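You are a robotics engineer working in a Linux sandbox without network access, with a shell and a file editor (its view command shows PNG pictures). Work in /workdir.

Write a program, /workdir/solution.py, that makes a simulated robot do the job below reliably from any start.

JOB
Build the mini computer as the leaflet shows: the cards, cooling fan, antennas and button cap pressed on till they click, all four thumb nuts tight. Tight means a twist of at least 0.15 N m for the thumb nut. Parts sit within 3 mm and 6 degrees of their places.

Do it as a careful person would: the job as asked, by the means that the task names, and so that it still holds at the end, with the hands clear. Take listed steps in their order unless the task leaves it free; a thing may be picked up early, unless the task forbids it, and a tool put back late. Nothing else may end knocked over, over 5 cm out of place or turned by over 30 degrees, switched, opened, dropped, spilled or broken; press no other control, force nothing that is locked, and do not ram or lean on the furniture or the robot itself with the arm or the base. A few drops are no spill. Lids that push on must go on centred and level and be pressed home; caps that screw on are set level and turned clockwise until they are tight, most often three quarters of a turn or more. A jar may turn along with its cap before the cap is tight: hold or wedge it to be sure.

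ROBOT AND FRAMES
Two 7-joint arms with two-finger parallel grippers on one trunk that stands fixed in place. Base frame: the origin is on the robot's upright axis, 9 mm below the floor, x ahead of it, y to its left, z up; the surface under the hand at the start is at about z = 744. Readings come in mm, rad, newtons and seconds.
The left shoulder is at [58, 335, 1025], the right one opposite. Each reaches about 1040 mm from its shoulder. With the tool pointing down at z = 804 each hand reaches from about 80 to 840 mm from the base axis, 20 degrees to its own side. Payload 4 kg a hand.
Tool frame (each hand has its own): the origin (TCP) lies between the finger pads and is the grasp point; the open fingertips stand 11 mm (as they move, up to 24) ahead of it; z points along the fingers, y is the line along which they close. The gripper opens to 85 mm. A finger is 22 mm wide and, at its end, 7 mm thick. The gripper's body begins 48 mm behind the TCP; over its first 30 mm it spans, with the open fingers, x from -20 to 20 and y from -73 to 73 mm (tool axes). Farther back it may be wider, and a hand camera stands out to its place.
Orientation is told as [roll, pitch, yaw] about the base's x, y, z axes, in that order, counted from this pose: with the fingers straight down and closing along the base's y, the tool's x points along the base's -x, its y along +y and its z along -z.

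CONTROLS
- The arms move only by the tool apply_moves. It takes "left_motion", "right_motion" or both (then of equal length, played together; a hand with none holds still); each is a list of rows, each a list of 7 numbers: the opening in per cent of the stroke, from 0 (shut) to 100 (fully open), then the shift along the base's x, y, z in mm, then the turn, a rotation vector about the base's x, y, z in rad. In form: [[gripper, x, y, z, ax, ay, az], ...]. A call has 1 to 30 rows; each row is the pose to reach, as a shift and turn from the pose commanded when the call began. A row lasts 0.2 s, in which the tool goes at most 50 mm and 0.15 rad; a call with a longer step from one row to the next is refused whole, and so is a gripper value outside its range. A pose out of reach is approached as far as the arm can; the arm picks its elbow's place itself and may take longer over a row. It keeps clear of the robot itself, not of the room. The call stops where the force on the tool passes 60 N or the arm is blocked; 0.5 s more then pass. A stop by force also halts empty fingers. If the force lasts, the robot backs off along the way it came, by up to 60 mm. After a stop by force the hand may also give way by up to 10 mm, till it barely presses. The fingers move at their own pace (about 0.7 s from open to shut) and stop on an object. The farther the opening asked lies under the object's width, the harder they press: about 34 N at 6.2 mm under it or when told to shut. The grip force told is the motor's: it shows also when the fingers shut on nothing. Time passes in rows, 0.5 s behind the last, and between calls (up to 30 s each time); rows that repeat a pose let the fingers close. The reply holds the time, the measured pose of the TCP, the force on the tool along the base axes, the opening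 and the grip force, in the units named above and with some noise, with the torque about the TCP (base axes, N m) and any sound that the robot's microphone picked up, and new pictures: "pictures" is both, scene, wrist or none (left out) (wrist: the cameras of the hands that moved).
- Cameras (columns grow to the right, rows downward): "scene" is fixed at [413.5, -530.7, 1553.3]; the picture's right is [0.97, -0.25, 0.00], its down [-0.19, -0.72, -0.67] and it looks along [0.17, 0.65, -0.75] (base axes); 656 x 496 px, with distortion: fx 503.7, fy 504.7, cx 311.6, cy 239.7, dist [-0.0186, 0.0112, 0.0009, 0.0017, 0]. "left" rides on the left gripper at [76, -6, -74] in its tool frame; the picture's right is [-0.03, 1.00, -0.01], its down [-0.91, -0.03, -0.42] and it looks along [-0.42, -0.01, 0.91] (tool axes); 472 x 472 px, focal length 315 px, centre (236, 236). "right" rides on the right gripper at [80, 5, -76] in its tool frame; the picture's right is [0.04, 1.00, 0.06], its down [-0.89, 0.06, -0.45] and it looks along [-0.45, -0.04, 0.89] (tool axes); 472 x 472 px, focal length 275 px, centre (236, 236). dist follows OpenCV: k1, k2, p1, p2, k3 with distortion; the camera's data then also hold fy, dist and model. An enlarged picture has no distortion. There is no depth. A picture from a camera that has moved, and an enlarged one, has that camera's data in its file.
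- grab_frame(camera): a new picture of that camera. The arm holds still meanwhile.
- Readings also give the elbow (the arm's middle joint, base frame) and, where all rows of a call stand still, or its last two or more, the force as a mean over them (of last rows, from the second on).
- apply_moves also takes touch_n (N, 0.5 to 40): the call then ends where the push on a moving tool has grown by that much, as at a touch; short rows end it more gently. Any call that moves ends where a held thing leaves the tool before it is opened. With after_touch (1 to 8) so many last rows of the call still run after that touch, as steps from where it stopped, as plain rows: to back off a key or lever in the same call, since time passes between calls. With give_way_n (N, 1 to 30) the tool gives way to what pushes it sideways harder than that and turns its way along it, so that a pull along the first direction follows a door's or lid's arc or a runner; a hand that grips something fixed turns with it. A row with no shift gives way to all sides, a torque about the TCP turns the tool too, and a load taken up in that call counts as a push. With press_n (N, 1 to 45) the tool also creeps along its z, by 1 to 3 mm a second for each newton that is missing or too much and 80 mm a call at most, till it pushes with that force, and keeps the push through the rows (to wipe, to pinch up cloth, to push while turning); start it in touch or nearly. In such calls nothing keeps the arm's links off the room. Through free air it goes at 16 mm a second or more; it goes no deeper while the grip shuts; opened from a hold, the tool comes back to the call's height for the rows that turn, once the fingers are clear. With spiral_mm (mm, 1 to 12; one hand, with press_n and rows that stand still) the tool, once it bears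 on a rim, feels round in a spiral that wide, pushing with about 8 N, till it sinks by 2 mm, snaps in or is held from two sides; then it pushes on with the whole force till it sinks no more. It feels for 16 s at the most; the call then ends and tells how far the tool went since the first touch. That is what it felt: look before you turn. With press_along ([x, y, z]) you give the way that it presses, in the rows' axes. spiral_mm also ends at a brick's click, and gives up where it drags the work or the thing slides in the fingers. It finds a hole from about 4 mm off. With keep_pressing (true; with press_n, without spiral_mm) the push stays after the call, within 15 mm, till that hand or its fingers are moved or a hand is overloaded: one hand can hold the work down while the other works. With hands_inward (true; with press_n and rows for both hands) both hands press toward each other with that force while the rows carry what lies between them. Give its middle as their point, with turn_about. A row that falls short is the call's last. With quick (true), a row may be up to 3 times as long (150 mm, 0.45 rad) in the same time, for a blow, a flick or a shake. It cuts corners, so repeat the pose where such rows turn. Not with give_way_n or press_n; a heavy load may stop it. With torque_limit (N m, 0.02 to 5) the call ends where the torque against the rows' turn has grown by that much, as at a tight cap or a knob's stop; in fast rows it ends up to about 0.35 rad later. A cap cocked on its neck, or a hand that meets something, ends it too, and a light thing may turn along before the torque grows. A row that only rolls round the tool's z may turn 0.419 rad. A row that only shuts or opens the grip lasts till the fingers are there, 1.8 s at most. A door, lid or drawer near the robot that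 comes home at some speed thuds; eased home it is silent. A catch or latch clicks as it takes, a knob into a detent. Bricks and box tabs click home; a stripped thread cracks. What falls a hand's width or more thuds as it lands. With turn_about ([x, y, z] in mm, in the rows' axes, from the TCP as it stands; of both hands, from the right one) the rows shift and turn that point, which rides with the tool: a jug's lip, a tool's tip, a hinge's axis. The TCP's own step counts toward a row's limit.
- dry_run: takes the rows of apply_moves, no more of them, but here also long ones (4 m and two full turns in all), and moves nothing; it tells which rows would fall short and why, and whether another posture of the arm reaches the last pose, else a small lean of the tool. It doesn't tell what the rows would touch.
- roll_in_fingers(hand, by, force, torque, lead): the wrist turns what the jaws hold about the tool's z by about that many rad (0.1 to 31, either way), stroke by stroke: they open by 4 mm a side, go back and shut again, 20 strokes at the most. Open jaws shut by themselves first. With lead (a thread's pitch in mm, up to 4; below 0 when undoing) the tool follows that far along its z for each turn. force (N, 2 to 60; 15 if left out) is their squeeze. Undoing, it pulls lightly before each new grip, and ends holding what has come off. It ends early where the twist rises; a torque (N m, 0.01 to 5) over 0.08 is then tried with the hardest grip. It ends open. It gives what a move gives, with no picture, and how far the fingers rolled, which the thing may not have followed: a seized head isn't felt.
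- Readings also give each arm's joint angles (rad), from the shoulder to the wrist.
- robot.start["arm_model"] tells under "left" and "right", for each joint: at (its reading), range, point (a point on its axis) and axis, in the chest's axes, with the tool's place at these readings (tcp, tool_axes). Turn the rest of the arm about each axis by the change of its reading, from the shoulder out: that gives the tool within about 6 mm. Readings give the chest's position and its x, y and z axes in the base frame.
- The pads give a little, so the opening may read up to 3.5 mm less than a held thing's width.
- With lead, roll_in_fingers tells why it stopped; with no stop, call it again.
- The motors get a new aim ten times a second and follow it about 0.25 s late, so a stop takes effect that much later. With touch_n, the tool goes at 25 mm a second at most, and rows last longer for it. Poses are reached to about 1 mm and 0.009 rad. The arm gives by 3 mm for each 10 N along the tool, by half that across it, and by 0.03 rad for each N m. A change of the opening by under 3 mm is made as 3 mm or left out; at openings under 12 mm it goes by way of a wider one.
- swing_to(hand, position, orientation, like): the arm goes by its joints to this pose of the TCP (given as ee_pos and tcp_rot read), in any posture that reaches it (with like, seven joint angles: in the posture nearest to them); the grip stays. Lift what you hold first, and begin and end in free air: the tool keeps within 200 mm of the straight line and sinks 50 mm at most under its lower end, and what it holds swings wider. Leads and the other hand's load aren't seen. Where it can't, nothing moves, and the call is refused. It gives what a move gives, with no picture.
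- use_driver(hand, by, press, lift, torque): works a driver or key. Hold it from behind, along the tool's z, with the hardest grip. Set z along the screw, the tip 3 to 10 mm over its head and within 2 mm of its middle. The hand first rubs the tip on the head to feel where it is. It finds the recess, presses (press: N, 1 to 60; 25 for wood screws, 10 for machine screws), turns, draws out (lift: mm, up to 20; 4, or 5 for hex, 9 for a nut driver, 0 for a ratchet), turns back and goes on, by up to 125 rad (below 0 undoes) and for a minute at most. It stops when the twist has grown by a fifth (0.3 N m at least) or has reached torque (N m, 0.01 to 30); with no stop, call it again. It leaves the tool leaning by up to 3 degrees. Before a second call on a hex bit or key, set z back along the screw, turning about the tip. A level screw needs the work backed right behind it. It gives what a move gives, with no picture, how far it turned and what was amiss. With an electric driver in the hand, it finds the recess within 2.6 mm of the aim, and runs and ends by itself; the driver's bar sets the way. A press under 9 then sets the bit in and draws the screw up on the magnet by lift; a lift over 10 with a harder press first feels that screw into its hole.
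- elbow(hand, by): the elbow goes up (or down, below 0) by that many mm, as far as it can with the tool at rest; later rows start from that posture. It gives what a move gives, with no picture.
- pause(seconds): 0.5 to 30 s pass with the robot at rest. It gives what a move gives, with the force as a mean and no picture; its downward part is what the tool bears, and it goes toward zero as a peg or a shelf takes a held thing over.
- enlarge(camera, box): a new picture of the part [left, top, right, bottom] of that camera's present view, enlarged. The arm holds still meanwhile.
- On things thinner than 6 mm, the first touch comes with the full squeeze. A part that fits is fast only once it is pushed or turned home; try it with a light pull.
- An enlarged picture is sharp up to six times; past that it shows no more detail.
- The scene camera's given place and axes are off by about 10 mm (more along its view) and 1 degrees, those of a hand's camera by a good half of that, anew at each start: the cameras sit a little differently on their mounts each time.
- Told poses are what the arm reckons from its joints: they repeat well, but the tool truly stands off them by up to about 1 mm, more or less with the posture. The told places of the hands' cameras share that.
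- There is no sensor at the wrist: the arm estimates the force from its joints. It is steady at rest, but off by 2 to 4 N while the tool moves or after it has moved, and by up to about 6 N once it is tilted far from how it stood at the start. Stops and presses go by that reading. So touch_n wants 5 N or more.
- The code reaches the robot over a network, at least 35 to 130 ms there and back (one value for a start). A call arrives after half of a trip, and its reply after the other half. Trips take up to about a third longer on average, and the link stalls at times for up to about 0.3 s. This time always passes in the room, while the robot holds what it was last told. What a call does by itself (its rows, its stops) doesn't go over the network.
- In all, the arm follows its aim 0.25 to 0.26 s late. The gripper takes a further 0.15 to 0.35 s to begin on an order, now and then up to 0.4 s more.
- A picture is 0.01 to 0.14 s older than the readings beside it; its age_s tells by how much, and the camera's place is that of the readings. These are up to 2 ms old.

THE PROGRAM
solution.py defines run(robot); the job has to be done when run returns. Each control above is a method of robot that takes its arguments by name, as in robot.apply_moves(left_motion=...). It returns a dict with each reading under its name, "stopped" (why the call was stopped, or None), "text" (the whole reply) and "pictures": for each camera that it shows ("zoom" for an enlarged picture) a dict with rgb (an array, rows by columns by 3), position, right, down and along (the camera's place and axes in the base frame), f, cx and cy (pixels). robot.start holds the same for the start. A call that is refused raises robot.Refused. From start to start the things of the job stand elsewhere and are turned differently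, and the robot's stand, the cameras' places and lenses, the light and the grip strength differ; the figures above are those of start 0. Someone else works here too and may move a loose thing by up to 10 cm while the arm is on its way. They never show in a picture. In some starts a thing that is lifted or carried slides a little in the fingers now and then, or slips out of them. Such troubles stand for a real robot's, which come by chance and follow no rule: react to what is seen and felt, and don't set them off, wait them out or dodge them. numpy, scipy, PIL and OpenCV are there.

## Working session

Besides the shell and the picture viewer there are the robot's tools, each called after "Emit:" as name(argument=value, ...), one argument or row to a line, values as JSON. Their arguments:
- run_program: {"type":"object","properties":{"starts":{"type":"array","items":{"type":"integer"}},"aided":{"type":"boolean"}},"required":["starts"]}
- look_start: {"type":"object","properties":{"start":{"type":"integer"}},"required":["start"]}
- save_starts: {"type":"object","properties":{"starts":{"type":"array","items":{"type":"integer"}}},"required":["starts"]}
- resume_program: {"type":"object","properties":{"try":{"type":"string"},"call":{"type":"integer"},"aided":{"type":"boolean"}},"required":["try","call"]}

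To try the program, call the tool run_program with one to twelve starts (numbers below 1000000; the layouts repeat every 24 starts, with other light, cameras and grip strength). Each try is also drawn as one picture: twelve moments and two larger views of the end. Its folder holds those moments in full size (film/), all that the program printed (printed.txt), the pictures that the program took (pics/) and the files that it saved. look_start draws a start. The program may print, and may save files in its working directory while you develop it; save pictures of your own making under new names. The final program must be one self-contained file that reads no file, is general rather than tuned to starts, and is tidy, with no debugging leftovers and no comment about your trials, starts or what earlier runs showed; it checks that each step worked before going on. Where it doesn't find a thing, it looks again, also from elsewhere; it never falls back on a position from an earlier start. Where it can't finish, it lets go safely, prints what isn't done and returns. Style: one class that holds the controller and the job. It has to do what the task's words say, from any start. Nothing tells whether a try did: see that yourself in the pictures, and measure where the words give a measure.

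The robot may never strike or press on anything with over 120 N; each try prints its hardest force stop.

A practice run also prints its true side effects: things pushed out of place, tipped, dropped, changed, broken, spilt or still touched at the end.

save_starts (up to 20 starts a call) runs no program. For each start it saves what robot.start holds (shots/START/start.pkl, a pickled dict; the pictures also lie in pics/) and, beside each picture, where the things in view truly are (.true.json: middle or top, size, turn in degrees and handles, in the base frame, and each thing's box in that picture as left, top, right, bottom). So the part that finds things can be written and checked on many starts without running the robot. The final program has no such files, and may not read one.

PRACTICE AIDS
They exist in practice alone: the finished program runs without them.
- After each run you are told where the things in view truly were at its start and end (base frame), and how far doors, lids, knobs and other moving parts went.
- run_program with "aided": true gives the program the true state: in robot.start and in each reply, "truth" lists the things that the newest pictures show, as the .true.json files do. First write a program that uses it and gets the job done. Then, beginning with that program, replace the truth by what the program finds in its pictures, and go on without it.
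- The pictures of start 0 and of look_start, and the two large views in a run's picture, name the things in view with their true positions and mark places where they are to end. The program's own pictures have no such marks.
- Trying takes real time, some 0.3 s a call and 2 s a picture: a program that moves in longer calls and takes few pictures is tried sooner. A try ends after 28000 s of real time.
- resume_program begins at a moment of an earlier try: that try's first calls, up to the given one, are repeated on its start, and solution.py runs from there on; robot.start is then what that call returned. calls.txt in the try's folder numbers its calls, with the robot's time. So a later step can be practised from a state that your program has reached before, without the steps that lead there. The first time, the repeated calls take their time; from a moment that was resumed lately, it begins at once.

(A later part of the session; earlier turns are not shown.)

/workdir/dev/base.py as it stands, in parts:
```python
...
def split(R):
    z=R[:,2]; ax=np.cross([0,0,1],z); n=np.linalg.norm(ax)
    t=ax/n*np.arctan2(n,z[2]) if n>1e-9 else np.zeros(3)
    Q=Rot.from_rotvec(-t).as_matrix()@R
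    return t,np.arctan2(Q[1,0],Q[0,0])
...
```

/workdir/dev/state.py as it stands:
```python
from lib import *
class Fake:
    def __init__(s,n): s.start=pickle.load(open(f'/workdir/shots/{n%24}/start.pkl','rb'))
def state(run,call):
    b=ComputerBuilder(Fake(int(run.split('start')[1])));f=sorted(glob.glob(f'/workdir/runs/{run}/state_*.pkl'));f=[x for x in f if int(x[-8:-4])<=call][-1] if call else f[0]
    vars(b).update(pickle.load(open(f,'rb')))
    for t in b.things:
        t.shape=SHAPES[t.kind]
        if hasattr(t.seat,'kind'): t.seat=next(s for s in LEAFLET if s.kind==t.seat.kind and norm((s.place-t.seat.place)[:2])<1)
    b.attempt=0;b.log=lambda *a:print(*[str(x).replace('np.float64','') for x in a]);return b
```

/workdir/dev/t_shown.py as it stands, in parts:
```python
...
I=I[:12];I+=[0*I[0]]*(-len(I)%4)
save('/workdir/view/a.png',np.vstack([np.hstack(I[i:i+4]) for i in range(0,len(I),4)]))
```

Emit:
run_program(
  starts=[240,242,244,246,248,250,253,255,257,259,261,263],
)

```text
start 240: the program ran to its end; ended at 2364 s after 736 calls; force stops 0; side effects: none; picture: runs/029_start240/film.png
truly, at the start (base frame, mm): base plate middle [429.0, 185.0, 784.0], turned -151.0 degrees; main board middle [664.0, 364.0, 754.0], turned -76.0 degrees; processor middle [683.0, -127.0, 762.0], turned 105.0 degrees; heat sink middle [591.0, 548.0, 757.0], turned -105.0 degrees; top plate middle [440.0, 385.0, 753.0], turned 13.0 degrees; spacer middle [668.0, -169.0, 775.0], turned -129.0 degrees; spacer middle [535.0, 23.0, 767.0], turned 59.0 degrees; spacer middle [643.0, 151.0, 767.0], turned 85.0 degrees; spacer middle [438.0, 33.0, 767.0], turned -153.0 degrees; memory stick middle [735.0, 52.0, 767.0], turned -82.0 degrees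; memory stick middle [740.0, 16.0, 767.0], turned -82.0 degrees; storage card middle [745.0, -21.0, 767.0], turned -82.0 degrees; network card middle [665.0, 6.0, 767.0], turned 98.0 degrees; cooling fan middle [567.0, 640.0, 750.0], turned -114.0 degrees; thumb nut middle [547.0, -122.0, 750.0], turned 27.0 degrees; thumb nut middle [462.0, -3.0, 750.0], turned 106.0 degrees
truly, at the end (base frame, mm): base plate middle [428.0, 189.0, 784.0], turned -155.0 degrees; main board middle [428.0, 190.0, 772.0], turned 25.0 degrees; top plate middle [428.0, 190.0, 819.0], turned 25.0 degrees; spacer middle [519.0, 167.0, 786.0], turned -135.0 degrees; spacer middle [469.0, 273.0, 786.0], turned -153.0 degrees; thumb nut middle [386.0, 104.0, 818.0], turned -30.0 degrees; thumb nut middle [469.0, 273.0, 818.0], turned 56.0 degrees; thumb nut middle [519.0, 167.0, 818.0], turned 166.0 degrees; thumb nut middle [336.0, 210.0, 818.0], turned -178.0 degrees; antenna middle [436.0, 255.0, 852.0], turned -95.0 degrees; antenna middle [373.0, 225.0, 852.0], turned 137.0 degrees; button cap middle [477.0, 180.0, 819.0], turned 53.0 degrees; purple plug middle [512.0, -487.0, 750.0], turned 3.0 degrees; purple patch lead middle [542.0, -560.0, 747.0]; purple plug middle [574.0, -475.0, 750.0], turned -8.0 degrees
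Setback: the pictures of the plates don't agree.
Setback: the base plate isn't where it was.
Setback: no camera gets a view of the place.
Setback: stopped in row 7 (left hand): the held thing left the tool; the commanded pose is now the measured one.
The computer is built.

start 242: the program ran to its end; ended at 1990 s after 683 calls; force stops 0; side effects: none; picture: runs/029_start242/film.png
truly, at the start (base frame, mm): base plate middle [543.0, -14.0, 773.0], turned 90.0 degrees; main board middle [720.0, 214.0, 744.0], turned -95.0 degrees; processor middle [640.0, -353.0, 752.0], turned -115.0 degrees; heat sink middle [686.0, 354.0, 747.0], turned -44.0 degrees; top plate middle [432.0, 225.0, 744.0], turned 90.0 degrees; spacer middle [734.0, -493.0, 757.0], turned 166.0 degrees; spacer middle [840.0, -384.0, 757.0], turned -69.0 degrees; spacer middle [672.0, -1.0, 757.0], turned -115.0 degrees; spacer middle [503.0, -145.0, 757.0], turned -2.0 degrees; memory stick middle [757.0, -227.0, 757.0], turned -109.0 degrees; memory stick middle [746.0, -259.0, 757.0], turned 71.0 degrees; storage card middle [734.0, -294.0, 757.0], turned -109.0 degrees; network card middle [676.0, -236.0, 757.0], turned -109.0 degrees; cooling fan middle [735.0, -38.0, 741.0], turned 133.0 degrees; thumb nut middle [901.0, 265.0, 741.0], turned 83.0 degrees; thumb nut middle [690.0, -72.0, 741.0], turned 66.0 degrees
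truly, at the end (base frame, mm): base plate middle [542.0, -13.0, 773.0], turned 89.0 degrees; main board middle [541.0, -14.0, 761.0], turned -91.0 degrees; top plate middle [543.0, -13.0, 807.0], turned -91.0 degrees; spacer middle [597.0, -84.0, 776.0], turned -3.0 degrees; memory stick middle [540.0, -72.0, 769.0], turned -91.0 degrees; thumb nut middle [485.0, -83.0, 806.0], turned -132.0 degrees; thumb nut middle [599.0, 57.0, 806.0], turned 65.0 degrees; thumb nut middle [487.0, 58.0, 806.0], turned -145.0 degrees; thumb nut middle [597.0, -84.0, 806.0], turned -20.0 degrees; antenna middle [596.0, -48.0, 839.0], turned 83.0 degrees; antenna middle [597.0, 19.0, 839.0], turned -105.0 degrees; button cap middle [514.0, -51.0, 807.0], turned -144.0 degrees; purple patch lead middle [443.0, -667.0, 738.0]
Setback: stopped in row 5 (left hand): the held thing left the tool; the commanded pose is now the measured one.
Setback: stopped in row 8 (right hand): the held thing left the tool; the commanded pose is now the measured one.
The computer is built.

start 244: the program ran to its end; ended at 2508 s after 775 calls; force stops 0; side effects: none; picture: runs/029_start244/film.png
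truly, at the start (base frame, mm): base plate middle [573.0, 159.0, 770.0], turned 178.0 degrees; main board middle [815.0, 324.0, 739.0], turned 86.0 degrees; processor middle [631.0, -238.0, 748.0], turned 129.0 degrees; heat sink middle [581.0, 353.0, 742.0], turned 80.0 degrees; top plate middle [370.0, 260.0, 739.0], turned -78.0 degrees; spacer middle [491.0, -24.0, 753.0], turned -148.0 degrees; spacer middle [669.0, -387.0, 753.0], turned -37.0 degrees; spacer middle [456.0, -162.0, 753.0], turned -143.0 degrees; spacer middle [899.0, -259.0, 753.0], turned 15.0 degrees; memory stick middle [656.0, -49.0, 753.0], turned -74.0 degrees; memory stick middle [666.0, -85.0, 753.0], turned -74.0 degrees; storage card middle [677.0, -121.0, 753.0], turned -74.0 degrees; network card middle [591.0, -106.0, 753.0], turned -74.0 degrees; cooling fan middle [735.0, 525.0, 735.0], turned 22.0 degrees; thumb nut middle [503.0, 12.0, 735.0], turned -3.0 degrees; thumb nut middle [732.0, 35.0, 735.0], turned 90.0 degrees
truly, at the end (base frame, mm): base plate middle [565.0, 148.0, 770.0], turned 174.0 degrees; main board middle [565.0, 147.0, 758.0], turned -6.0 degrees; top plate middle [565.0, 148.0, 805.0], turned -6.0 degrees; spacer middle [645.0, 199.0, 773.0], turned -159.0 degrees; spacer middle [632.0, 80.0, 773.0], turned -17.0 degrees; thumb nut middle [645.0, 199.0, 805.0], turned -122.0 degrees; thumb nut middle [633.0, 81.0, 805.0], turned -59.0 degrees; thumb nut middle [485.0, 96.0, 805.0], turned -82.0 degrees; thumb nut middle [497.0, 214.0, 805.0], turned 105.0 degrees; antenna middle [606.0, 201.0, 839.0], turned -40.0 degrees; antenna middle [536.0, 208.0, 839.0], turned -148.0 degrees; button cap middle [602.0, 114.0, 805.0], turned -74.0 degrees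; purple patch lead middle [403.0, -591.0, 733.0]; purple plug middle [469.0, -534.0, 736.0], turned -66.0 degrees; purple plug middle [490.0, -614.0, 736.0], turned -92.0 degrees; yellow patch lead middle [609.0, -613.0, 733.0]
Setback: the pictures of the plates don't agree.
Setback: the pictures of the plates don't agree.
Setback: the pictures of the plates don't agree.
The computer is built.

start 246: the program ran to its end; ended at 2604 s after 1145 calls; force stops 0; side effects: none; picture: runs/029_start246/film.png
truly, at the start (base frame, mm): base plate middle [649.0, 14.0, 768.0], turned -83.0 degrees; main board middle [639.0, 404.0, 738.0], turned 86.0 degrees; processor middle [708.0, -329.0, 746.0], turned 94.0 degrees; heat sink middle [947.0, 349.0, 741.0], turned -70.0 degrees; top plate middle [482.0, 177.0, 737.0], turned -174.0 degrees; spacer middle [864.0, 78.0, 751.0], turned 122.0 degrees; spacer middle [551.0, -203.0, 751.0], turned -84.0 degrees; spacer middle [555.0, -320.0, 751.0], turned 133.0 degrees; spacer middle [691.0, -246.0, 758.0], turned 54.0 degrees; memory stick middle [727.0, -155.0, 751.0], turned -73.0 degrees; memory stick middle [738.0, -190.0, 751.0], turned -73.0 degrees; storage card middle [748.0, -224.0, 751.0], turned -73.0 degrees; network card middle [666.0, -211.0, 751.0], turned -73.0 degrees; cooling fan middle [506.0, 13.0, 734.0], turned -99.0 degrees; thumb nut middle [589.0, -244.0, 734.0], turned 117.0 degrees; thumb nut middle [442.0, -185.0, 734.0], turned -57.0 degrees
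truly, at the end (base frame, mm): 
Setback: the base plate has slipped out.
Setback: stopped in row 6 (right hand): the held thing left the tool; the commanded pose is now the measured one.
Setback: the fingers missed the heat sink.
Setback: the heat sink isn't where it was.
Setback: stopped in row 7 (left hand): the held thing left the tool; the commanded pose is now the measured one.
Setback: stopped in row 7 (left hand): the held thing left the tool; the commanded pose is now the measured one.
Setback: the computer can't be made out.
Setback: the computer can't be made out.
Setback: the computer can't be made out.
Setback: the computer can't be made out.
Setback: the computer can't be made out.
Setback: stopped in row 12 (right hand): the held thing left the tool; the commanded pose is now the measured one.
Setback: the cooling fan doesn't go into its seat.
Setback: stopped in row 12 (right hand): the held thing left the tool; the commanded pose is now the measured one.
Setback: stopped in row 22 (right hand): the held thing left the tool; the commanded pose is now the measured one.
Setback: the computer isn't where it was.
Setback: neither hand can take the spacer.
Setback: stopped in row 6 (left hand): the held thing left the tool; the commanded pose is now the measured one.
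Setback: stopped in row 4 (right hand): the held thing left the tool; the commanded pose is now the measured one.
Setback: the thumb nut doesn't get tight.
Setback: the computer isn't where it was.
Setback: the thumb nut doesn't get tight.
Setback: the computer isn't where it was.
Setback: the thumb nut doesn't get tight.
Setback: the computer isn't where it was.
Setback: the thumb nut doesn't get tight.
Setback: the computer isn't where it was.
Setback: the thumb nut doesn't get tight.
Setback: the computer isn't where it was.
Setback: the thumb nut doesn't get tight.
Stopped: 12 attempts have failed.
Not done: thumb nut, thumb nut, thumb nut, thumb nut, button cap, antenna, antenna.

start 248: the program ran to its end; ended at 1933 s after 616 calls; force stops 0; side effects: none; picture: runs/029_start248/film.png
truly, at the start (base frame, mm): base plate middle [694.0, 4.0, 769.0], turned 163.0 degrees; main board middle [896.0, 322.0, 741.0], turned 97.0 degrees; processor middle [689.0, -296.0, 749.0], turned -91.0 degrees; heat sink middle [715.0, 413.0, 744.0], turned -125.0 degrees; top plate middle [701.0, 239.0, 741.0], turned 73.0 degrees; spacer middle [886.0, -288.0, 753.0], turned 13.0 degrees; spacer middle [705.0, -234.0, 761.0], turned 115.0 degrees; spacer middle [463.0, -279.0, 753.0], turned 174.0 degrees; spacer middle [630.0, -297.0, 753.0], turned -29.0 degrees; memory stick middle [752.0, -139.0, 754.0], turned -90.0 degrees; memory stick middle [752.0, -173.0, 754.0], turned 90.0 degrees; storage card middle [753.0, -208.0, 754.0], turned -90.0 degrees; network card middle [675.0, -166.0, 754.0], turned -95.0 degrees; cooling fan middle [910.0, -355.0, 737.0], turned -67.0 degrees; thumb nut middle [577.0, -155.0, 737.0], turned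 159.0 degrees; thumb nut middle [544.0, 275.0, 737.0], turned -8.0 degrees
truly, at the end (base frame, mm): base plate middle [638.0, -2.0, 769.0], turned 81.0 degrees; main board middle [637.0, -2.0, 758.0], turned 81.0 degrees; top plate middle [638.0, -2.0, 802.0], turned 80.0 degrees; spacer middle [703.0, 56.0, 772.0], turned 34.0 degrees; spacer middle [681.0, -79.0, 772.0], turned 107.0 degrees; spacer middle [573.0, -61.0, 772.0], turned -37.0 degrees; storage card middle [627.0, -61.0, 765.0], turned -100.0 degrees; thumb nut middle [681.0, -78.0, 801.0], turned -6.0 degrees; thumb nut middle [595.0, 75.0, 801.0], turned 89.0 degrees; thumb nut middle [573.0, -60.0, 801.0], turned -164.0 degrees; thumb nut middle [703.0, 57.0, 801.0], turned -162.0 degrees; antenna middle [593.0, 38.0, 833.0], turned -16.0 degrees; antenna middle [582.0, -26.0, 833.0], turned -69.0 degrees; button cap middle [672.0, 29.0, 802.0], turned -72.0 degrees; purple patch lead middle [495.0, -662.0, 735.0]; purple plug middle [571.0, -627.0, 738.0], turned -85.0 degrees
The computer is built.

start 250: the program ran to its end; ended at 2049 s after 632 calls; force stops 0; side effects: none; picture: runs/029_start250/film.png
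truly, at the start (base frame, mm): base plate middle [613.0, -71.0, 777.0], turned 19.0 degrees; main board middle [401.0, 47.0, 748.0], turned -42.0 degrees; processor middle [598.0, -358.0, 756.0], turned -112.0 degrees; heat sink middle [719.0, 273.0, 751.0], turned 150.0 degrees; top plate middle [860.0, 208.0, 747.0], turned -82.0 degrees; spacer middle [779.0, -429.0, 760.0], turned 155.0 degrees; spacer middle [591.0, -296.0, 768.0], turned -93.0 degrees; spacer middle [772.0, -132.0, 760.0], turned -29.0 degrees; spacer middle [531.0, -405.0, 760.0], turned -26.0 degrees; memory stick middle [698.0, -215.0, 761.0], turned -102.0 degrees; memory stick middle [691.0, -250.0, 761.0], turned -102.0 degrees; storage card middle [684.0, -285.0, 761.0], turned -102.0 degrees; network card middle [618.0, -234.0, 761.0], turned -102.0 degrees; cooling fan middle [674.0, 171.0, 744.0], turned -95.0 degrees; thumb nut middle [475.0, 341.0, 744.0], turned -153.0 degrees; thumb nut middle [805.0, -164.0, 744.0], turned -168.0 degrees
truly, at the end (base frame, mm): base plate middle [614.0, -70.0, 777.0], turned 17.0 degrees; main board middle [613.0, -70.0, 765.0], turned 17.0 degrees; top plate middle [614.0, -70.0, 811.0], turned 17.0 degrees; spacer middle [665.0, 4.0, 779.0], turned -10.0 degrees; thumb nut middle [665.0, 5.0, 810.0], turned -17.0 degrees; thumb nut middle [529.0, -37.0, 810.0], turned 0.0 degrees; thumb nut middle [562.0, -145.0, 810.0], turned 45.0 degrees; thumb nut middle [698.0, -104.0, 810.0], turned 86.0 degrees; antenna middle [631.0, -8.0, 843.0], turned -49.0 degrees; antenna middle [566.0, -28.0, 843.0], turned -78.0 degrees; button cap middle [660.0, -86.0, 811.0], turned 52.0 degrees; purple patch lead middle [371.0, -708.0, 741.0]; purple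 plug middle [455.0, -706.0, 744.0], turned -104.0 degrees; purple plug middle [441.0, -751.0, 744.0], turned -102.0 degrees; yellow patch lead middle [554.0, -746.0, 741.0]; yellow plug middle [624.0, -692.0, 744.0], turned -73.0 degrees
The computer is built.

start 253: the program ran to its end; ended at 2414 s after 893 calls; force stops 0; side effects: none; picture: runs/029_start253/film.png
truly, at the start (base frame, mm): base plate middle [581.0, -137.0, 766.0], turned 153.0 degrees; main board middle [875.0, 35.0, 738.0], turned -81.0 degrees; processor middle [652.0, -498.0, 746.0], turned 54.0 degrees; heat sink middle [673.0, 274.0, 741.0], turned -76.0 degrees; top plate middle [611.0, 73.0, 738.0], turned 167.0 degrees; spacer middle [599.0, -333.0, 750.0], turned -174.0 degrees; spacer middle [680.0, -411.0, 758.0], turned -80.0 degrees; spacer middle [779.0, -272.0, 750.0], turned -140.0 degrees; spacer middle [777.0, -171.0, 750.0], turned -99.0 degrees; memory stick middle [738.0, -350.0, 751.0], turned -98.0 degrees; memory stick middle [734.0, -383.0, 751.0], turned 82.0 degrees; storage card middle [729.0, -418.0, 751.0], turned -98.0 degrees; network card middle [663.0, -374.0, 751.0], turned -98.0 degrees; cooling fan middle [483.0, -526.0, 734.0], turned -14.0 degrees; thumb nut middle [519.0, 278.0, 734.0], turned -134.0 degrees; thumb nut middle [648.0, -600.0, 734.0], turned -126.0 degrees
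truly, at the end (base frame, mm): base plate middle [583.0, -140.0, 766.0], turned 153.0 degrees; main board middle [583.0, -140.0, 755.0], turned -27.0 degrees; top plate middle [584.0, -141.0, 799.0], turned -27.0 degrees; spacer middle [548.0, -60.0, 769.0], turned -77.0 degrees; storage card middle [530.0, -113.0, 762.0], turned -27.0 degrees; thumb nut middle [497.0, -157.0, 798.0], turned -159.0 degrees; thumb nut middle [547.0, -60.0, 798.0], turned 170.0 degrees; thumb nut middle [619.0, -220.0, 798.0], turned -70.0 degrees; antenna middle [579.0, -80.0, 830.0], turned -166.0 degrees; antenna middle [636.0, -110.0, 830.0], turned -177.0 degrees; button cap middle [604.0, -183.0, 799.0], turned 88.0 degrees; purple patch lead middle [405.0, -772.0, 732.0]; purple plug middle [493.0, -787.0, 735.0], turned -117.0 degrees
Setback: stopped in row 5 (right hand): the held thing left the tool; the commanded pose is now the measured one.
Setback: stopped in row 7 (left hand): the held thing left the tool; the commanded pose is now the measured one.
Setback: stopped in row 9 (left hand): the held thing left the tool; the commanded pose is now the measured one.
Setback: stopped in row 9 (right hand): the held thing left the tool; the commanded pose is now the measured one.
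Setback: stopped in row 5 (right hand): the held thing left the tool; the commanded pose is now the measured one.
Setback: no hand gets the antenna to its seat.
Setback: the antenna isn't where it was.
The computer is built.

start 255: the program ran to its end; ended at 1868 s after 608 calls; force stops 0; side effects: none; picture: runs/029_start255/film.png
truly, at the start (base frame, mm): base plate middle [532.0, -148.0, 781.0], turned -21.0 degrees; main board middle [834.0, 130.0, 752.0], turned 75.0 degrees; processor middle [579.0, -451.0, 760.0], turned 75.0 degrees; heat sink middle [515.0, 348.0, 755.0], turned -46.0 degrees; top plate middle [541.0, 98.0, 751.0], turned 12.0 degrees; spacer middle [772.0, -236.0, 764.0], turned 151.0 degrees; spacer middle [701.0, -135.0, 764.0], turned 173.0 degrees; spacer middle [763.0, -600.0, 764.0], turned -24.0 degrees; spacer middle [452.0, -309.0, 764.0], turned 134.0 degrees; memory stick middle [691.0, -306.0, 765.0], turned -104.0 degrees; memory stick middle [682.0, -341.0, 765.0], turned -104.0 degrees; storage card middle [674.0, -376.0, 765.0], turned -104.0 degrees; network card middle [609.0, -323.0, 765.0], turned -104.0 degrees; cooling fan middle [693.0, -616.0, 748.0], turned -131.0 degrees; thumb nut middle [758.0, 20.0, 748.0], turned -75.0 degrees; thumb nut middle [441.0, -362.0, 748.0], turned -23.0 degrees
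truly, at the end (base frame, mm): base plate middle [531.0, -157.0, 781.0], turned -23.0 degrees; main board middle [530.0, -157.0, 769.0], turned -23.0 degrees; top plate middle [531.0, -158.0, 815.0], turned -23.0 degrees; thumb nut middle [574.0, -238.0, 815.0], turned 35.0 degrees; thumb nut middle [441.0, -181.0, 815.0], turned 143.0 degrees; thumb nut middle [487.0, -75.0, 815.0], turned -6.0 degrees; thumb nut middle [620.0, -132.0, 815.0], turned 157.0 degrees; antenna middle [584.0, -121.0, 848.0], turned -93.0 degrees; antenna middle [521.0, -94.0, 848.0], turned 116.0 degrees; button cap middle [555.0, -200.0, 815.0], turned 0.0 degrees; purple plug middle [369.0, -791.0, 748.0], turned -35.0 degrees; purple plug middle [446.0, -850.0, 748.0], turned -65.0 degrees; purple patch lead middle [349.0, -871.0, 745.0]; parts holder middle [642.0, -400.0, 750.0], turned -104.0 degrees
The computer is built.

start 257: the program ran to its end; ended at 2027 s after 740 calls; force stops 0; side effects: none; picture: runs/029_start257/film.png
truly, at the start (base frame, mm): base plate middle [651.0, -1.0, 769.0], turned -165.0 degrees; main board middle [514.0, 171.0, 740.0], turned 7.0 degrees; processor middle [664.0, -319.0, 748.0], turned -97.0 degrees; heat sink middle [667.0, 162.0, 743.0], turned -92.0 degrees; top plate middle [898.0, 227.0, 740.0], turned -161.0 degrees; spacer middle [608.0, -319.0, 753.0], turned 94.0 degrees; spacer middle [638.0, -101.0, 753.0], turned -27.0 degrees; spacer middle [595.0, -366.0, 753.0], turned -85.0 degrees; spacer middle [720.0, -116.0, 753.0], turned -71.0 degrees; memory stick middle [776.0, -182.0, 753.0], turned -104.0 degrees; memory stick middle [767.0, -216.0, 753.0], turned -104.0 degrees; storage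 card middle [759.0, -251.0, 753.0], turned -104.0 degrees; network card middle [695.0, -198.0, 753.0], turned -104.0 degrees; cooling fan middle [535.0, -92.0, 736.0], turned -169.0 degrees; thumb nut middle [445.0, -219.0, 736.0], turned -73.0 degrees; thumb nut middle [729.0, 301.0, 736.0], turned 45.0 degrees
truly, at the end (base frame, mm): base plate middle [594.0, 12.0, 769.0], turned 176.0 degrees; main board middle [594.0, 12.0, 757.0], turned -4.0 degrees; top plate middle [595.0, 12.0, 803.0], turned -4.0 degrees; spacer middle [662.0, -49.0, 772.0], turned -74.0 degrees; thumb nut middle [519.0, -39.0, 802.0], turned 96.0 degrees; thumb nut middle [661.0, -49.0, 802.0], turned -85.0 degrees; thumb nut middle [527.0, 74.0, 802.0], turned 7.0 degrees; thumb nut middle [669.0, 64.0, 802.0], turned -66.0 degrees; antenna middle [632.0, 64.0, 835.0], turned -149.0 degrees; antenna middle [565.0, 68.0, 835.0], turned 30.0 degrees; button cap middle [631.0, -19.0, 803.0], turned 102.0 degrees; purple patch lead middle [526.0, -706.0, 734.0]
Setback: the pictures of the plates don't agree.
Setback: stopped in row 12 (left hand): the held thing left the tool; the commanded pose is now the measured one.
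Setback: stopped in row 17 (right hand): the held thing left the tool; the commanded pose is now the measured one.
The computer is built.

start 259: the program ran to its end; ended at 2065 s after 669 calls; force stops 0; side effects: none; picture: runs/029_start259/film.png
truly, at the start (base frame, mm): base plate middle [432.0, 51.0, 774.0], turned -49.0 degrees; main board middle [772.0, 332.0, 744.0], turned -89.0 degrees; processor middle [587.0, -241.0, 752.0], turned 86.0 degrees; heat sink middle [596.0, 110.0, 747.0], turned -91.0 degrees; top plate middle [480.0, 386.0, 744.0], turned -153.0 degrees; spacer middle [593.0, 238.0, 757.0], turned -108.0 degrees; spacer middle [583.0, -170.0, 764.0], turned -51.0 degrees; spacer middle [765.0, -135.0, 757.0], turned -82.0 degrees; spacer middle [827.0, -260.0, 757.0], turned 148.0 degrees; memory stick middle [667.0, -87.0, 757.0], turned -93.0 degrees; memory stick middle [665.0, -122.0, 757.0], turned -93.0 degrees; storage card middle [663.0, -158.0, 757.0], turned -93.0 degrees; network card middle [591.0, -118.0, 757.0], turned -93.0 degrees; cooling fan middle [877.0, 392.0, 740.0], turned -86.0 degrees; thumb nut middle [643.0, 186.0, 740.0], turned 71.0 degrees; thumb nut middle [360.0, -151.0, 740.0], turned -45.0 degrees
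truly, at the end (base frame, mm): base plate middle [427.0, 53.0, 774.0], turned -54.0 degrees; main board middle [426.0, 53.0, 761.0], turned -54.0 degrees; top plate middle [428.0, 53.0, 807.0], turned -54.0 degrees; thumb nut middle [432.0, 144.0, 806.0], turned -102.0 degrees; thumb nut middle [515.0, 28.0, 806.0], turned -139.0 degrees; thumb nut middle [423.0, -38.0, 806.0], turned -57.0 degrees; thumb nut middle [340.0, 78.0, 806.0], turned 47.0 degrees; antenna middle [491.0, 57.0, 839.0], turned -76.0 degrees; button cap middle [427.0, 5.0, 807.0], turned -37.0 degrees; purple patch lead middle [420.0, -621.0, 738.0]; purple plug middle [472.0, -561.0, 741.0], turned -57.0 degrees
Setback: stopped in row 6 (right hand): the held thing left the tool; the commanded pose is now the measured one.
The computer is built.

start 261: the program ran to its end; ended at 2108 s after 744 calls; force stops 0; side effects: none; picture: runs/029_start261/film.png
truly, at the start (base frame, mm): base plate middle [702.0, -68.0, 779.0], turned -25.0 degrees; main board middle [778.0, 105.0, 750.0], turned -39.0 degrees; processor middle [636.0, -370.0, 758.0], turned 62.0 degrees; heat sink middle [522.0, 343.0, 753.0], turned -62.0 degrees; top plate middle [489.0, 183.0, 750.0], turned 82.0 degrees; spacer middle [576.0, -212.0, 763.0], turned -63.0 degrees; spacer middle [626.0, -228.0, 763.0], turned -141.0 degrees; spacer middle [829.0, -61.0, 763.0], turned 69.0 degrees; spacer middle [515.0, -184.0, 763.0], turned -132.0 degrees; memory stick middle [767.0, -249.0, 763.0], turned -113.0 degrees; memory stick middle [754.0, -282.0, 763.0], turned -113.0 degrees; storage card middle [740.0, -314.0, 763.0], turned -113.0 degrees; network card middle [686.0, -253.0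, 763.0], turned -113.0 degrees; cooling fan middle [515.0, -340.0, 747.0], turned 98.0 degrees; thumb nut middle [419.0, -335.0, 747.0], turned 126.0 degrees; thumb nut middle [930.0, 311.0, 747.0], turned 134.0 degrees
truly, at the end (base frame, mm): base plate middle [630.0, -76.0, 779.0], turned -73.0 degrees; main board middle [630.0, -77.0, 767.0], turned -73.0 degrees; top plate middle [631.0, -76.0, 812.0], turned -73.0 degrees; spacer middle [557.0, -26.0, 782.0], turned -127.0 degrees; spacer middle [704.0, -128.0, 782.0], turned -144.0 degrees; network card middle [580.0, -80.0, 775.0], turned -73.0 degrees; thumb nut middle [704.0, -128.0, 812.0], turned 138.0 degrees; thumb nut middle [597.0, -159.0, 812.0], turned 36.0 degrees; thumb nut middle [557.0, -25.0, 812.0], turned -105.0 degrees; thumb nut middle [664.0, 7.0, 812.0], turned 137.0 degrees; antenna middle [692.0, -93.0, 844.0], turned -40.0 degrees; antenna middle [673.0, -29.0, 844.0], turned -17.0 degrees; button cap middle [615.0, -121.0, 812.0], turned -90.0 degrees; purple patch lead middle [330.0, -678.0, 744.0]; purple plug middle [417.0, -671.0, 747.0], turned -100.0 degrees; purple plug middle [390.0, -745.0, 747.0], turned -125.0 degrees
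Setback: stopped in row 13 (left hand): the held thing left the tool; the commanded pose is now the measured one.
Setback: the fingers missed the heat sink.
Setback: the heat sink isn't where it was.
Setback: the thumb nut doesn't get tight.
Setback: stopped in row 10 (left hand): the held thing left the tool; the commanded pose is now the measured one.
Setback: stopped in row 5 (left hand): the held thing left the tool; the commanded pose is now the measured one.
The computer is built.

start 263: the program ran to its end; ended at 2200 s after 762 calls; force stops 1, the hardest at 60 N; side effects: none; picture: runs/029_start263/film.png
truly, at the start (base frame, mm): base plate middle [671.0, 28.0, 782.0], turned -96.0 degrees; main board middle [975.0, 233.0, 753.0], turned 170.0 degrees; processor middle [628.0, -326.0, 761.0], turned 84.0 degrees; heat sink middle [505.0, 145.0, 756.0], turned -110.0 degrees; top plate middle [497.0, 384.0, 753.0], turned -142.0 degrees; spacer middle [434.0, -315.0, 766.0], turned -173.0 degrees; spacer middle [418.0, -352.0, 766.0], turned -107.0 degrees; spacer middle [522.0, 10.0, 766.0], turned -70.0 degrees; spacer middle [551.0, -46.0, 766.0], turned -119.0 degrees; memory stick middle [740.0, -193.0, 766.0], turned -105.0 degrees; memory stick middle [731.0, -227.0, 766.0], turned -105.0 degrees; storage card middle [721.0, -260.0, 766.0], turned -105.0 degrees; network card middle [661.0, -207.0, 766.0], turned -105.0 degrees; cooling fan middle [536.0, -118.0, 750.0], turned 167.0 degrees; thumb nut middle [841.0, -7.0, 750.0], turned 161.0 degrees; thumb nut middle [513.0, -243.0, 750.0], turned -17.0 degrees
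truly, at the end (base frame, mm): base plate middle [614.0, 66.0, 782.0], turned -132.0 degrees; main board middle [613.0, 66.0, 770.0], turned -132.0 degrees; top plate middle [615.0, 66.0, 815.0], turned -132.0 degrees; spacer middle [610.0, -22.0, 784.0], turned -120.0 degrees; spacer middle [620.0, 155.0, 784.0], turned -82.0 degrees; spacer middle [702.0, 81.0, 784.0], turned -129.0 degrees; thumb nut middle [527.0, 51.0, 814.0], turned -132.0 degrees; thumb nut middle [609.0, -23.0, 814.0], turned -22.0 degrees; thumb nut middle [702.0, 81.0, 814.0], turned -63.0 degrees; thumb nut middle [619.0, 155.0, 814.0], turned 50.0 degrees; antenna middle [632.0, 7.0, 847.0], turned 50.0 degrees; antenna middle [676.0, 55.0, 847.0], turned 118.0 degrees; button cap middle [569.0, 57.0, 815.0], turned 113.0 degrees; purple plug middle [383.0, -685.0, 751.0], turned -49.0 degrees; purple patch lead middle [342.0, -760.0, 747.0]; purple plug middle [437.0, -775.0, 751.0], turned -97.0 degrees
Setback: stopped in row 4 (right hand): the held thing left the tool; the commanded pose is now the measured one.
Setback: stopped in row 4 (right hand): the held thing left the tool; the commanded pose is now the measured one.
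Setback: stopped in row 17 (right hand): the held thing left the tool; the commanded pose is now the measured one.
The computer is built.
```

View /workdir/runs/029_start246/film.png

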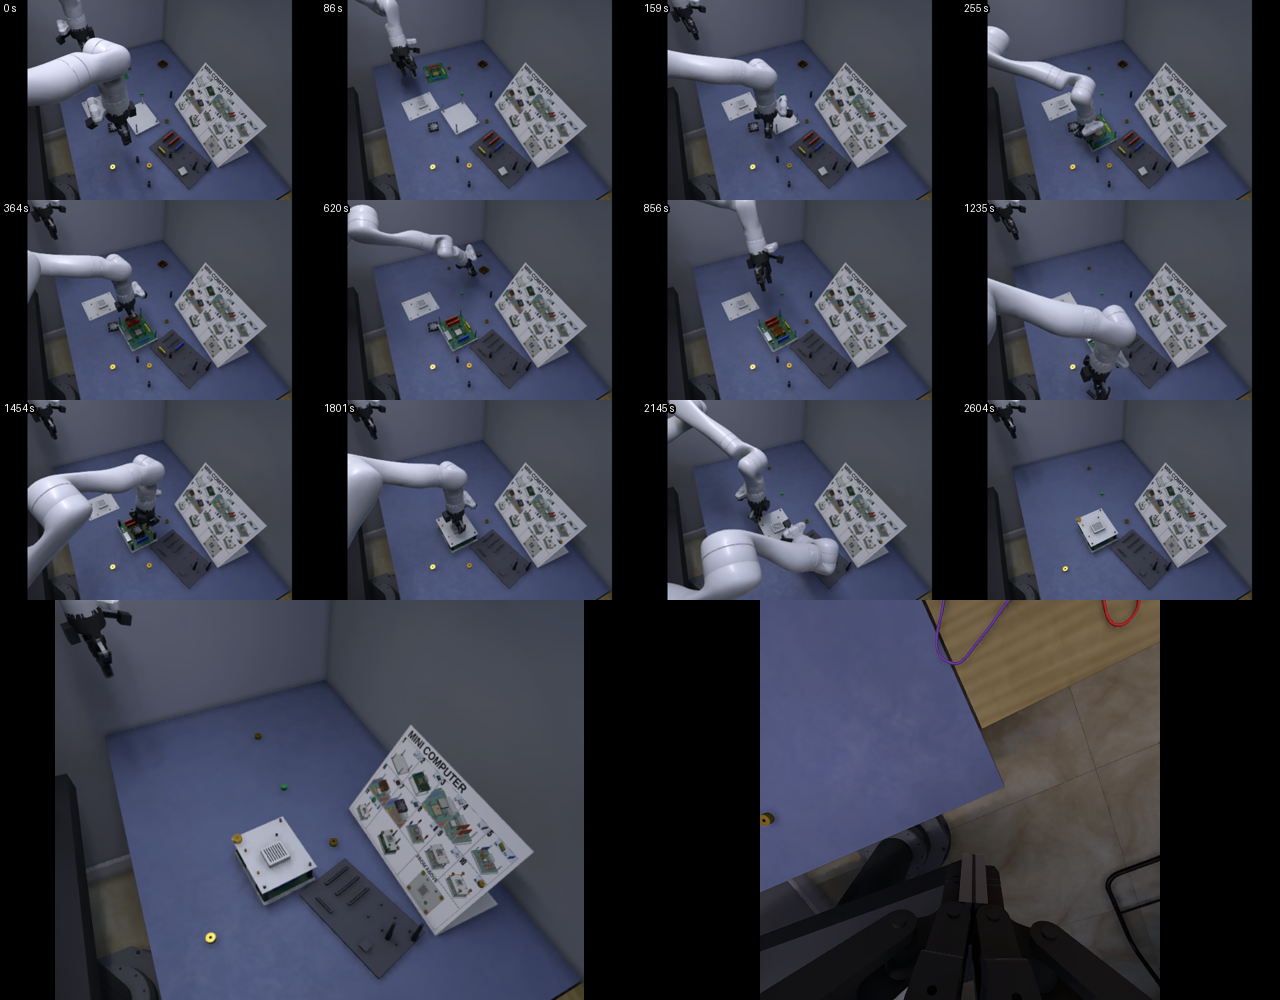

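```bash
cd /workdir; ls runs/029_start246 | head; ls runs/029_start246/pics | wc -l; ls runs/029_start246/pics | head -8; sed -n '50,62p' runs/029_start246/calls.txt | cut -c1-200; cat runs/029_start246/pics/$(ls runs/029_start246/pics | grep json | sed -n 20p) | head -c 700
```

```text
calls.txt
film
film.png
pics
printed.txt
solution.py
666
000_left.json
000_left.png
000_right.json
000_right.png
000_scene.json
000_scene.png
006_right.json
006_right.png
50 119.6 s enlarge
51 121.8 s apply_moves
52 123.4 s elbow
53 123.5 s enlarge
54 158.9 s apply_moves
55 160.3 s apply_moves
56 160.4 s enlarge
57 162.2 s apply_moves
58 162.3 s enlarge
59 164.7 s apply_moves
60 167.1 s apply_moves
61 169.7 s apply_moves
62 171.1 s apply_moves
{"position": [555.2, -128.5, 1045.9], "right": [-0.9224, -0.1595, -0.3517], "down": [-0.3206, 0.8241, 0.467], "along": [0.2153, 0.5435, -0.8113], "f": 762.7, "cx": 238.5, "cy": 351.5, "age_s": 0.021}
```

```bash
cd /workdir; cat > dev/pics.py <<'E'
import sys,glob,cv2,numpy as np
# pics.py RUN from to cols [size] [stride]
run,a,b,cols=sys.argv[1],*map(int,sys.argv[2:5]);size=int(sys.argv[5]) if len(sys.argv)>5 else 300;st=int(sys.argv[6]) if len(sys.argv)>6 else 1
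F=sorted((int(f.split('/')[-1].split('_')[0]),f) for f in glob.glob(f'/workdir/runs/{run}/pics/*.png'));F=[x for x in F if a<=x[0]<=b][::st]
I=[]
for n,f in F:
    im=cv2.resize((255*(cv2.imread(f)/255)**.7).astype(np.uint8),(size,size),interpolation=cv2.INTER_AREA);cv2.putText(im,f.split('/')[-1][:-4],(2,14),0,.5,(0,255,255),1);I.append(im)
I+=[0*I[0]]*(-len(I)%cols);cv2.imwrite('/workdir/view/a.png',np.vstack([np.hstack(I[i:i+cols]) for i in range(0,len(I),cols)]));print(len(F))
E
python3 dev/pics.py 029_start246 54 125 6 240; grep -n roll runs/029_start246/calls.txt | head -30 | tr '\n' ';'
```

```text
22
908:908 1909.8 s roll_in_fingers;927:927 2012.5 s roll_in_fingers;928:928 2071.7 s roll_in_fingers;929:929 2145.3 s roll_in_fingers;930:930 2171.9 s roll_in_fingers;956:956 2227.1 s roll_in_fingers;974:974 2265.2 s roll_in_fingers;1000:1000 2315.4 s roll_in_fingers;1018:1018 2352.9 s roll_in_fingers;1044:1044 2403.3 s roll_in_fingers;1063:1063 2443.3 s roll_in_fingers;1089:1089 2493.5 s roll_in_fingers;1107:1107 2531.1 s roll_in_fingers;1133:1133 2581.9 s roll_in_fingers;
```

View /workdir/view/a.png

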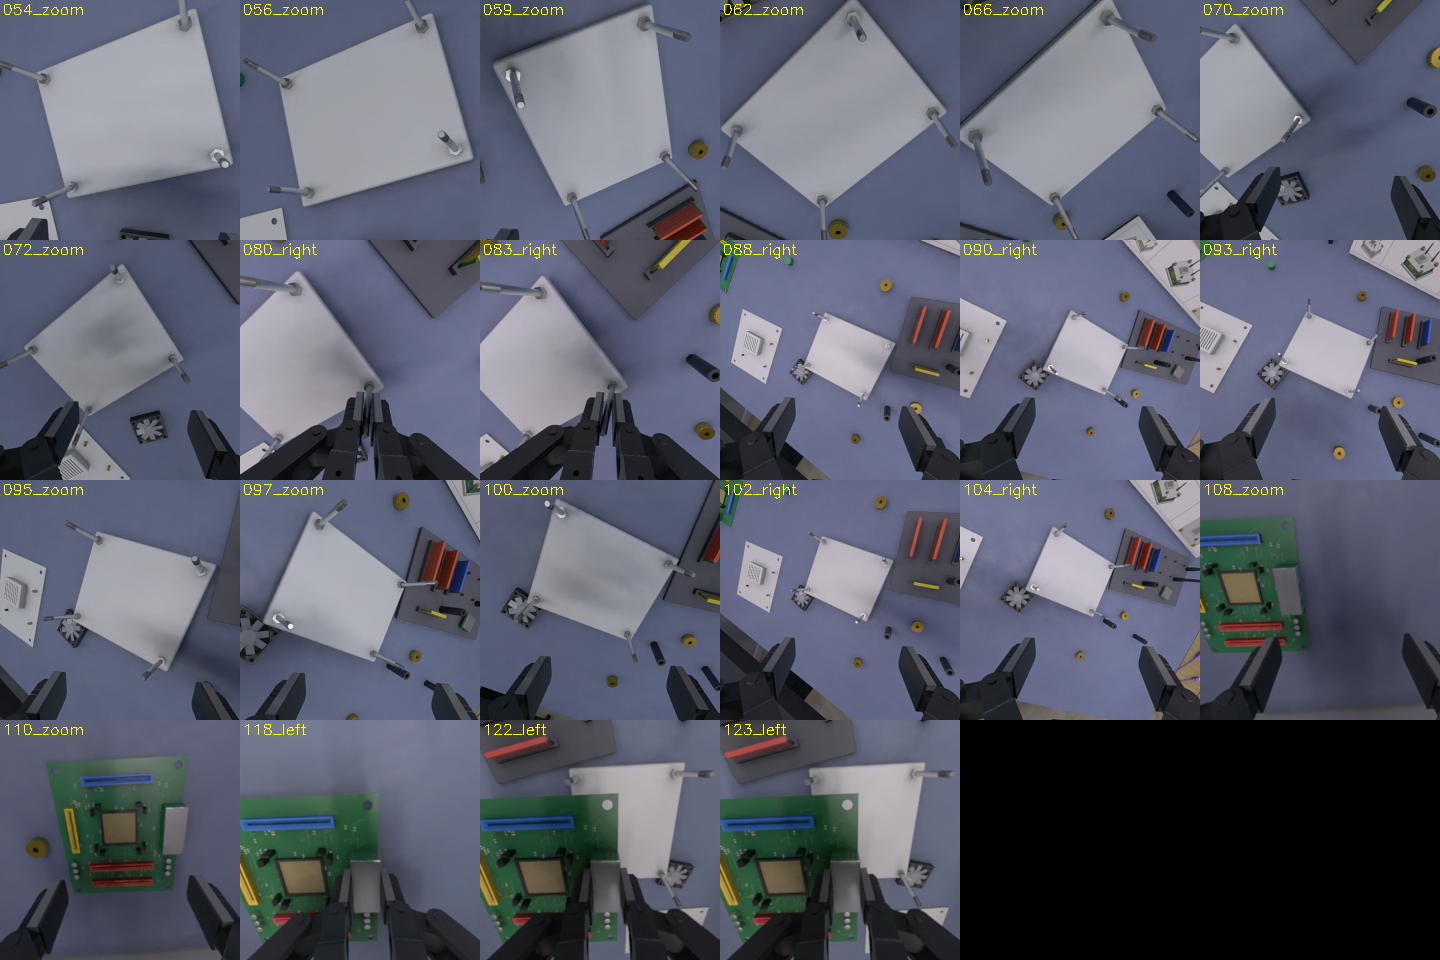

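```bash
cd /workdir; python3 dev/pics.py 029_start246 862 985 8 190
```

```text
33
```

View /workdir/view/a.png

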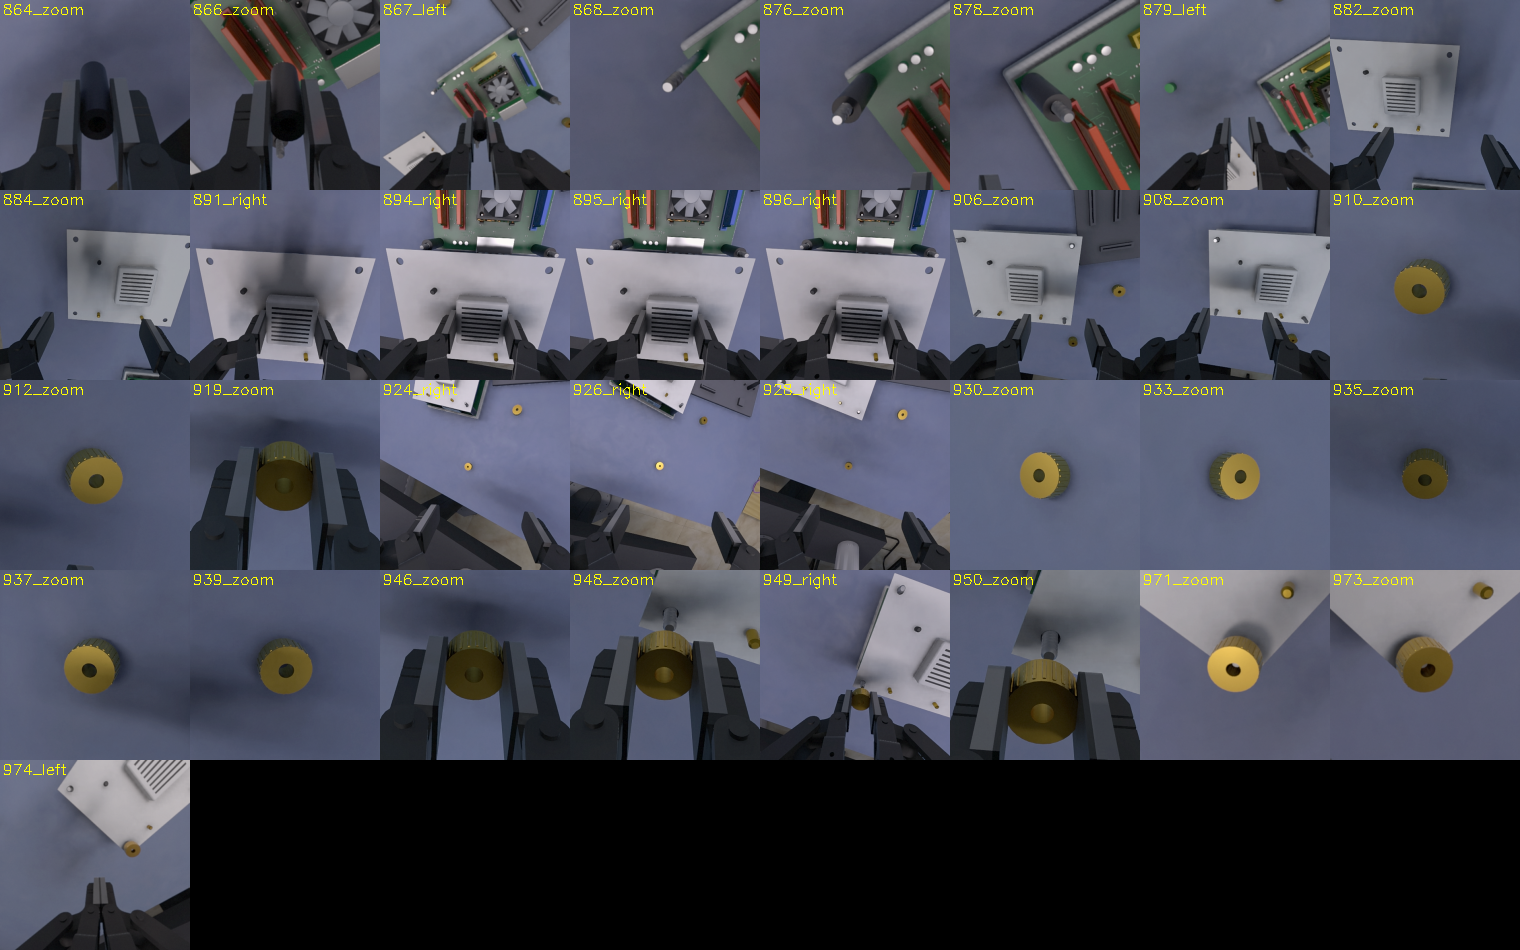

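```bash
cd /workdir; python3 dev/pics.py 029_start246 986 1090 7 210; sed -n '900,975p' runs/029_start246/calls.txt | awk '{printf "%s:%s:%s ",$1,$2,substr($4,1,4)}'
```

```text
21
900:1890.0:appl 901:1893.9:appl 902:1897.1:appl 903:1899.1:appl 904:1900.3:appl 905:1903.9:appl 906:1905.5:appl 907:1907.1:appl 908:1909.8:roll 909:1912.0:appl 910:1914.0:appl 911:1915.9:appl 912:1919.6:appl 913:1921.2:appl 914:1921.3:enla 915:1923.1:appl 916:1923.2:enla 917:1923.3:grab 918:1927.5:appl 919:1932.6:appl 920:1934.7:elbo 921:1937.9:appl 922:1939.9:appl 923:1941.5:appl 924:1945.1:appl 925:1946.7:appl 926:1948.2:appl 927:2012.5:roll 928:2071.7:roll 929:2145.3:roll 930:2171.9:roll 931:2174.1:appl 932:2176.1:appl 933:2178.1:appl 934:2183.3:appl 935:2188.7:appl 936:2188.8:enla 937:2190.6:appl 938:2190.7:enla 939:2190.8:grab 940:2192.7:appl 941:2196.2:appl 942:2199.6:appl 943:2199.7:grab 944:2202.7:appl 945:2202.8:grab 946:2205.0:appl 947:2205.1:grab 948:2207.6:appl 949:2210.7:appl 950:2214.2:appl 951:2216.2:appl 952:2217.2:appl 953:2221.2:appl 954:2222.8:appl 955:2224.4:appl 956:2227.1:roll 957:2229.3:appl 958:2231.3:appl 959:2233.3:appl 960:2236.7:appl 961:2238.4:appl 962:2238.5:enla 963:2240.3:appl 964:2240.4:enla 965:2240.5:grab 966:2245.2:appl 967:2248.8:appl 968:2252.3:appl 969:2254.3:appl 970:2255.9:appl 971:2259.5:appl 972:2261.1:appl 973:2262.5:appl 974:2265.2:roll 975:2267.3:appl 
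```

View /workdir/view/a.png

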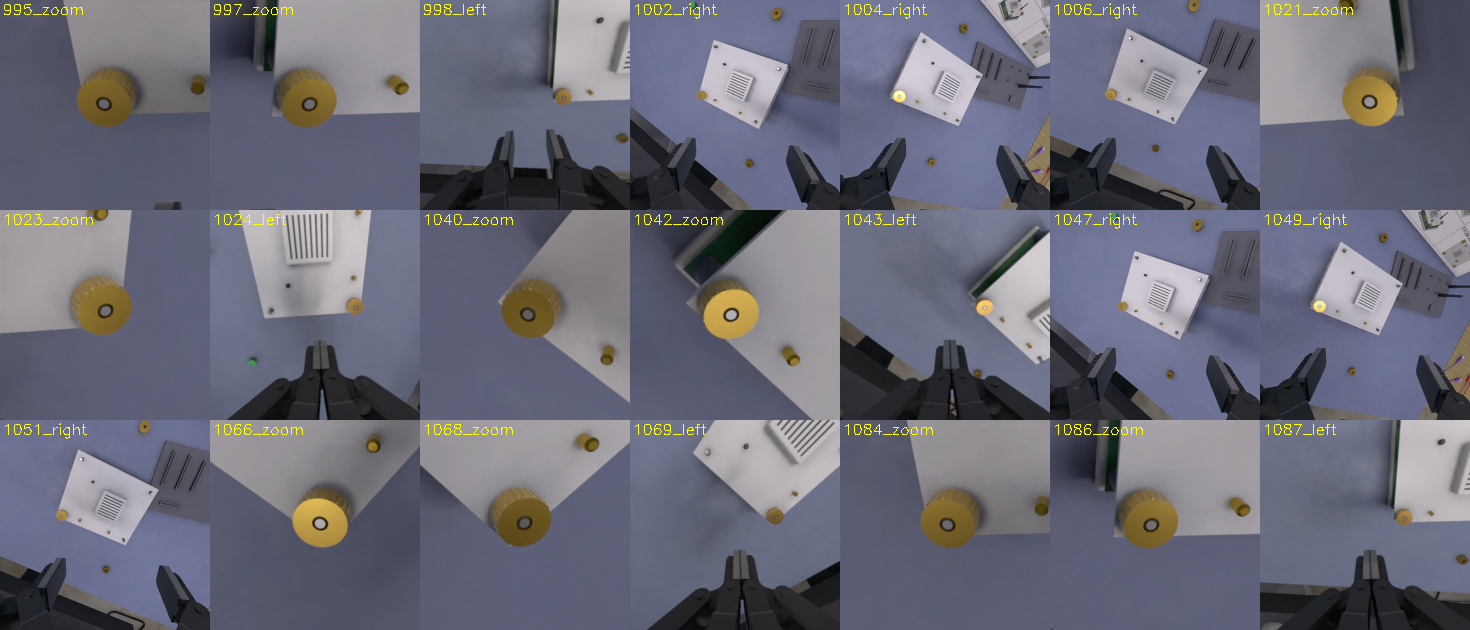

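Emit:
save_starts(
  starts=[240,244,246,253,257,261,263],
)

```text
shots/240: start.pkl, pics/000_scene.true.json, pics/000_right.true.json, pics/000_left.true.json
shots/244: start.pkl, pics/000_scene.true.json, pics/000_right.true.json, pics/000_left.true.json
shots/246: start.pkl, pics/000_scene.true.json, pics/000_right.true.json, pics/000_left.true.json
shots/253: start.pkl, pics/000_scene.true.json, pics/000_right.true.json, pics/000_left.true.json
shots/257: start.pkl, pics/000_scene.true.json, pics/000_right.true.json, pics/000_left.true.json
shots/261: start.pkl, pics/000_scene.true.json, pics/000_right.true.json, pics/000_left.true.json
shots/263: start.pkl, pics/000_scene.true.json, pics/000_right.true.json, pics/000_left.true.json
```

```bash
cd /workdir; python3 dev/pics.py 029_start244 1 68 8 190; cat dev/t_cal2.py | cut -c1-250
```

```text
23
from state import *
for run in sys.argv[1:]:
    b=state(run,0);V=[v for v in views_of(run) if v.call<=b.calls];P=[]
    for t in b.things:
        if t.kind in PLATES: P.append(thing(t.kind,moved(t.pose,(5,-5,736-t.pose[2,3])),.97))
    for v in V: v.pose=v.told;v.cache={}
    C={h:np.eye(4) for h in HANDS};t0=time.time();o=[]
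    for r in range(3):
        s=adjust(V,P,C);o.append(f'{s:.2f} {adjust.info[0]} {adjust.info[1]:.2f} z{P[0].pose[2,3]:.1f} {P[0].scale:.3f}')
    print(run[4:],' | '.join(o),'change',[np.round((C[h]-b.correction[h])[:3,3],1) for h in HANDS],round(time.time()-t0),flush=True)
```

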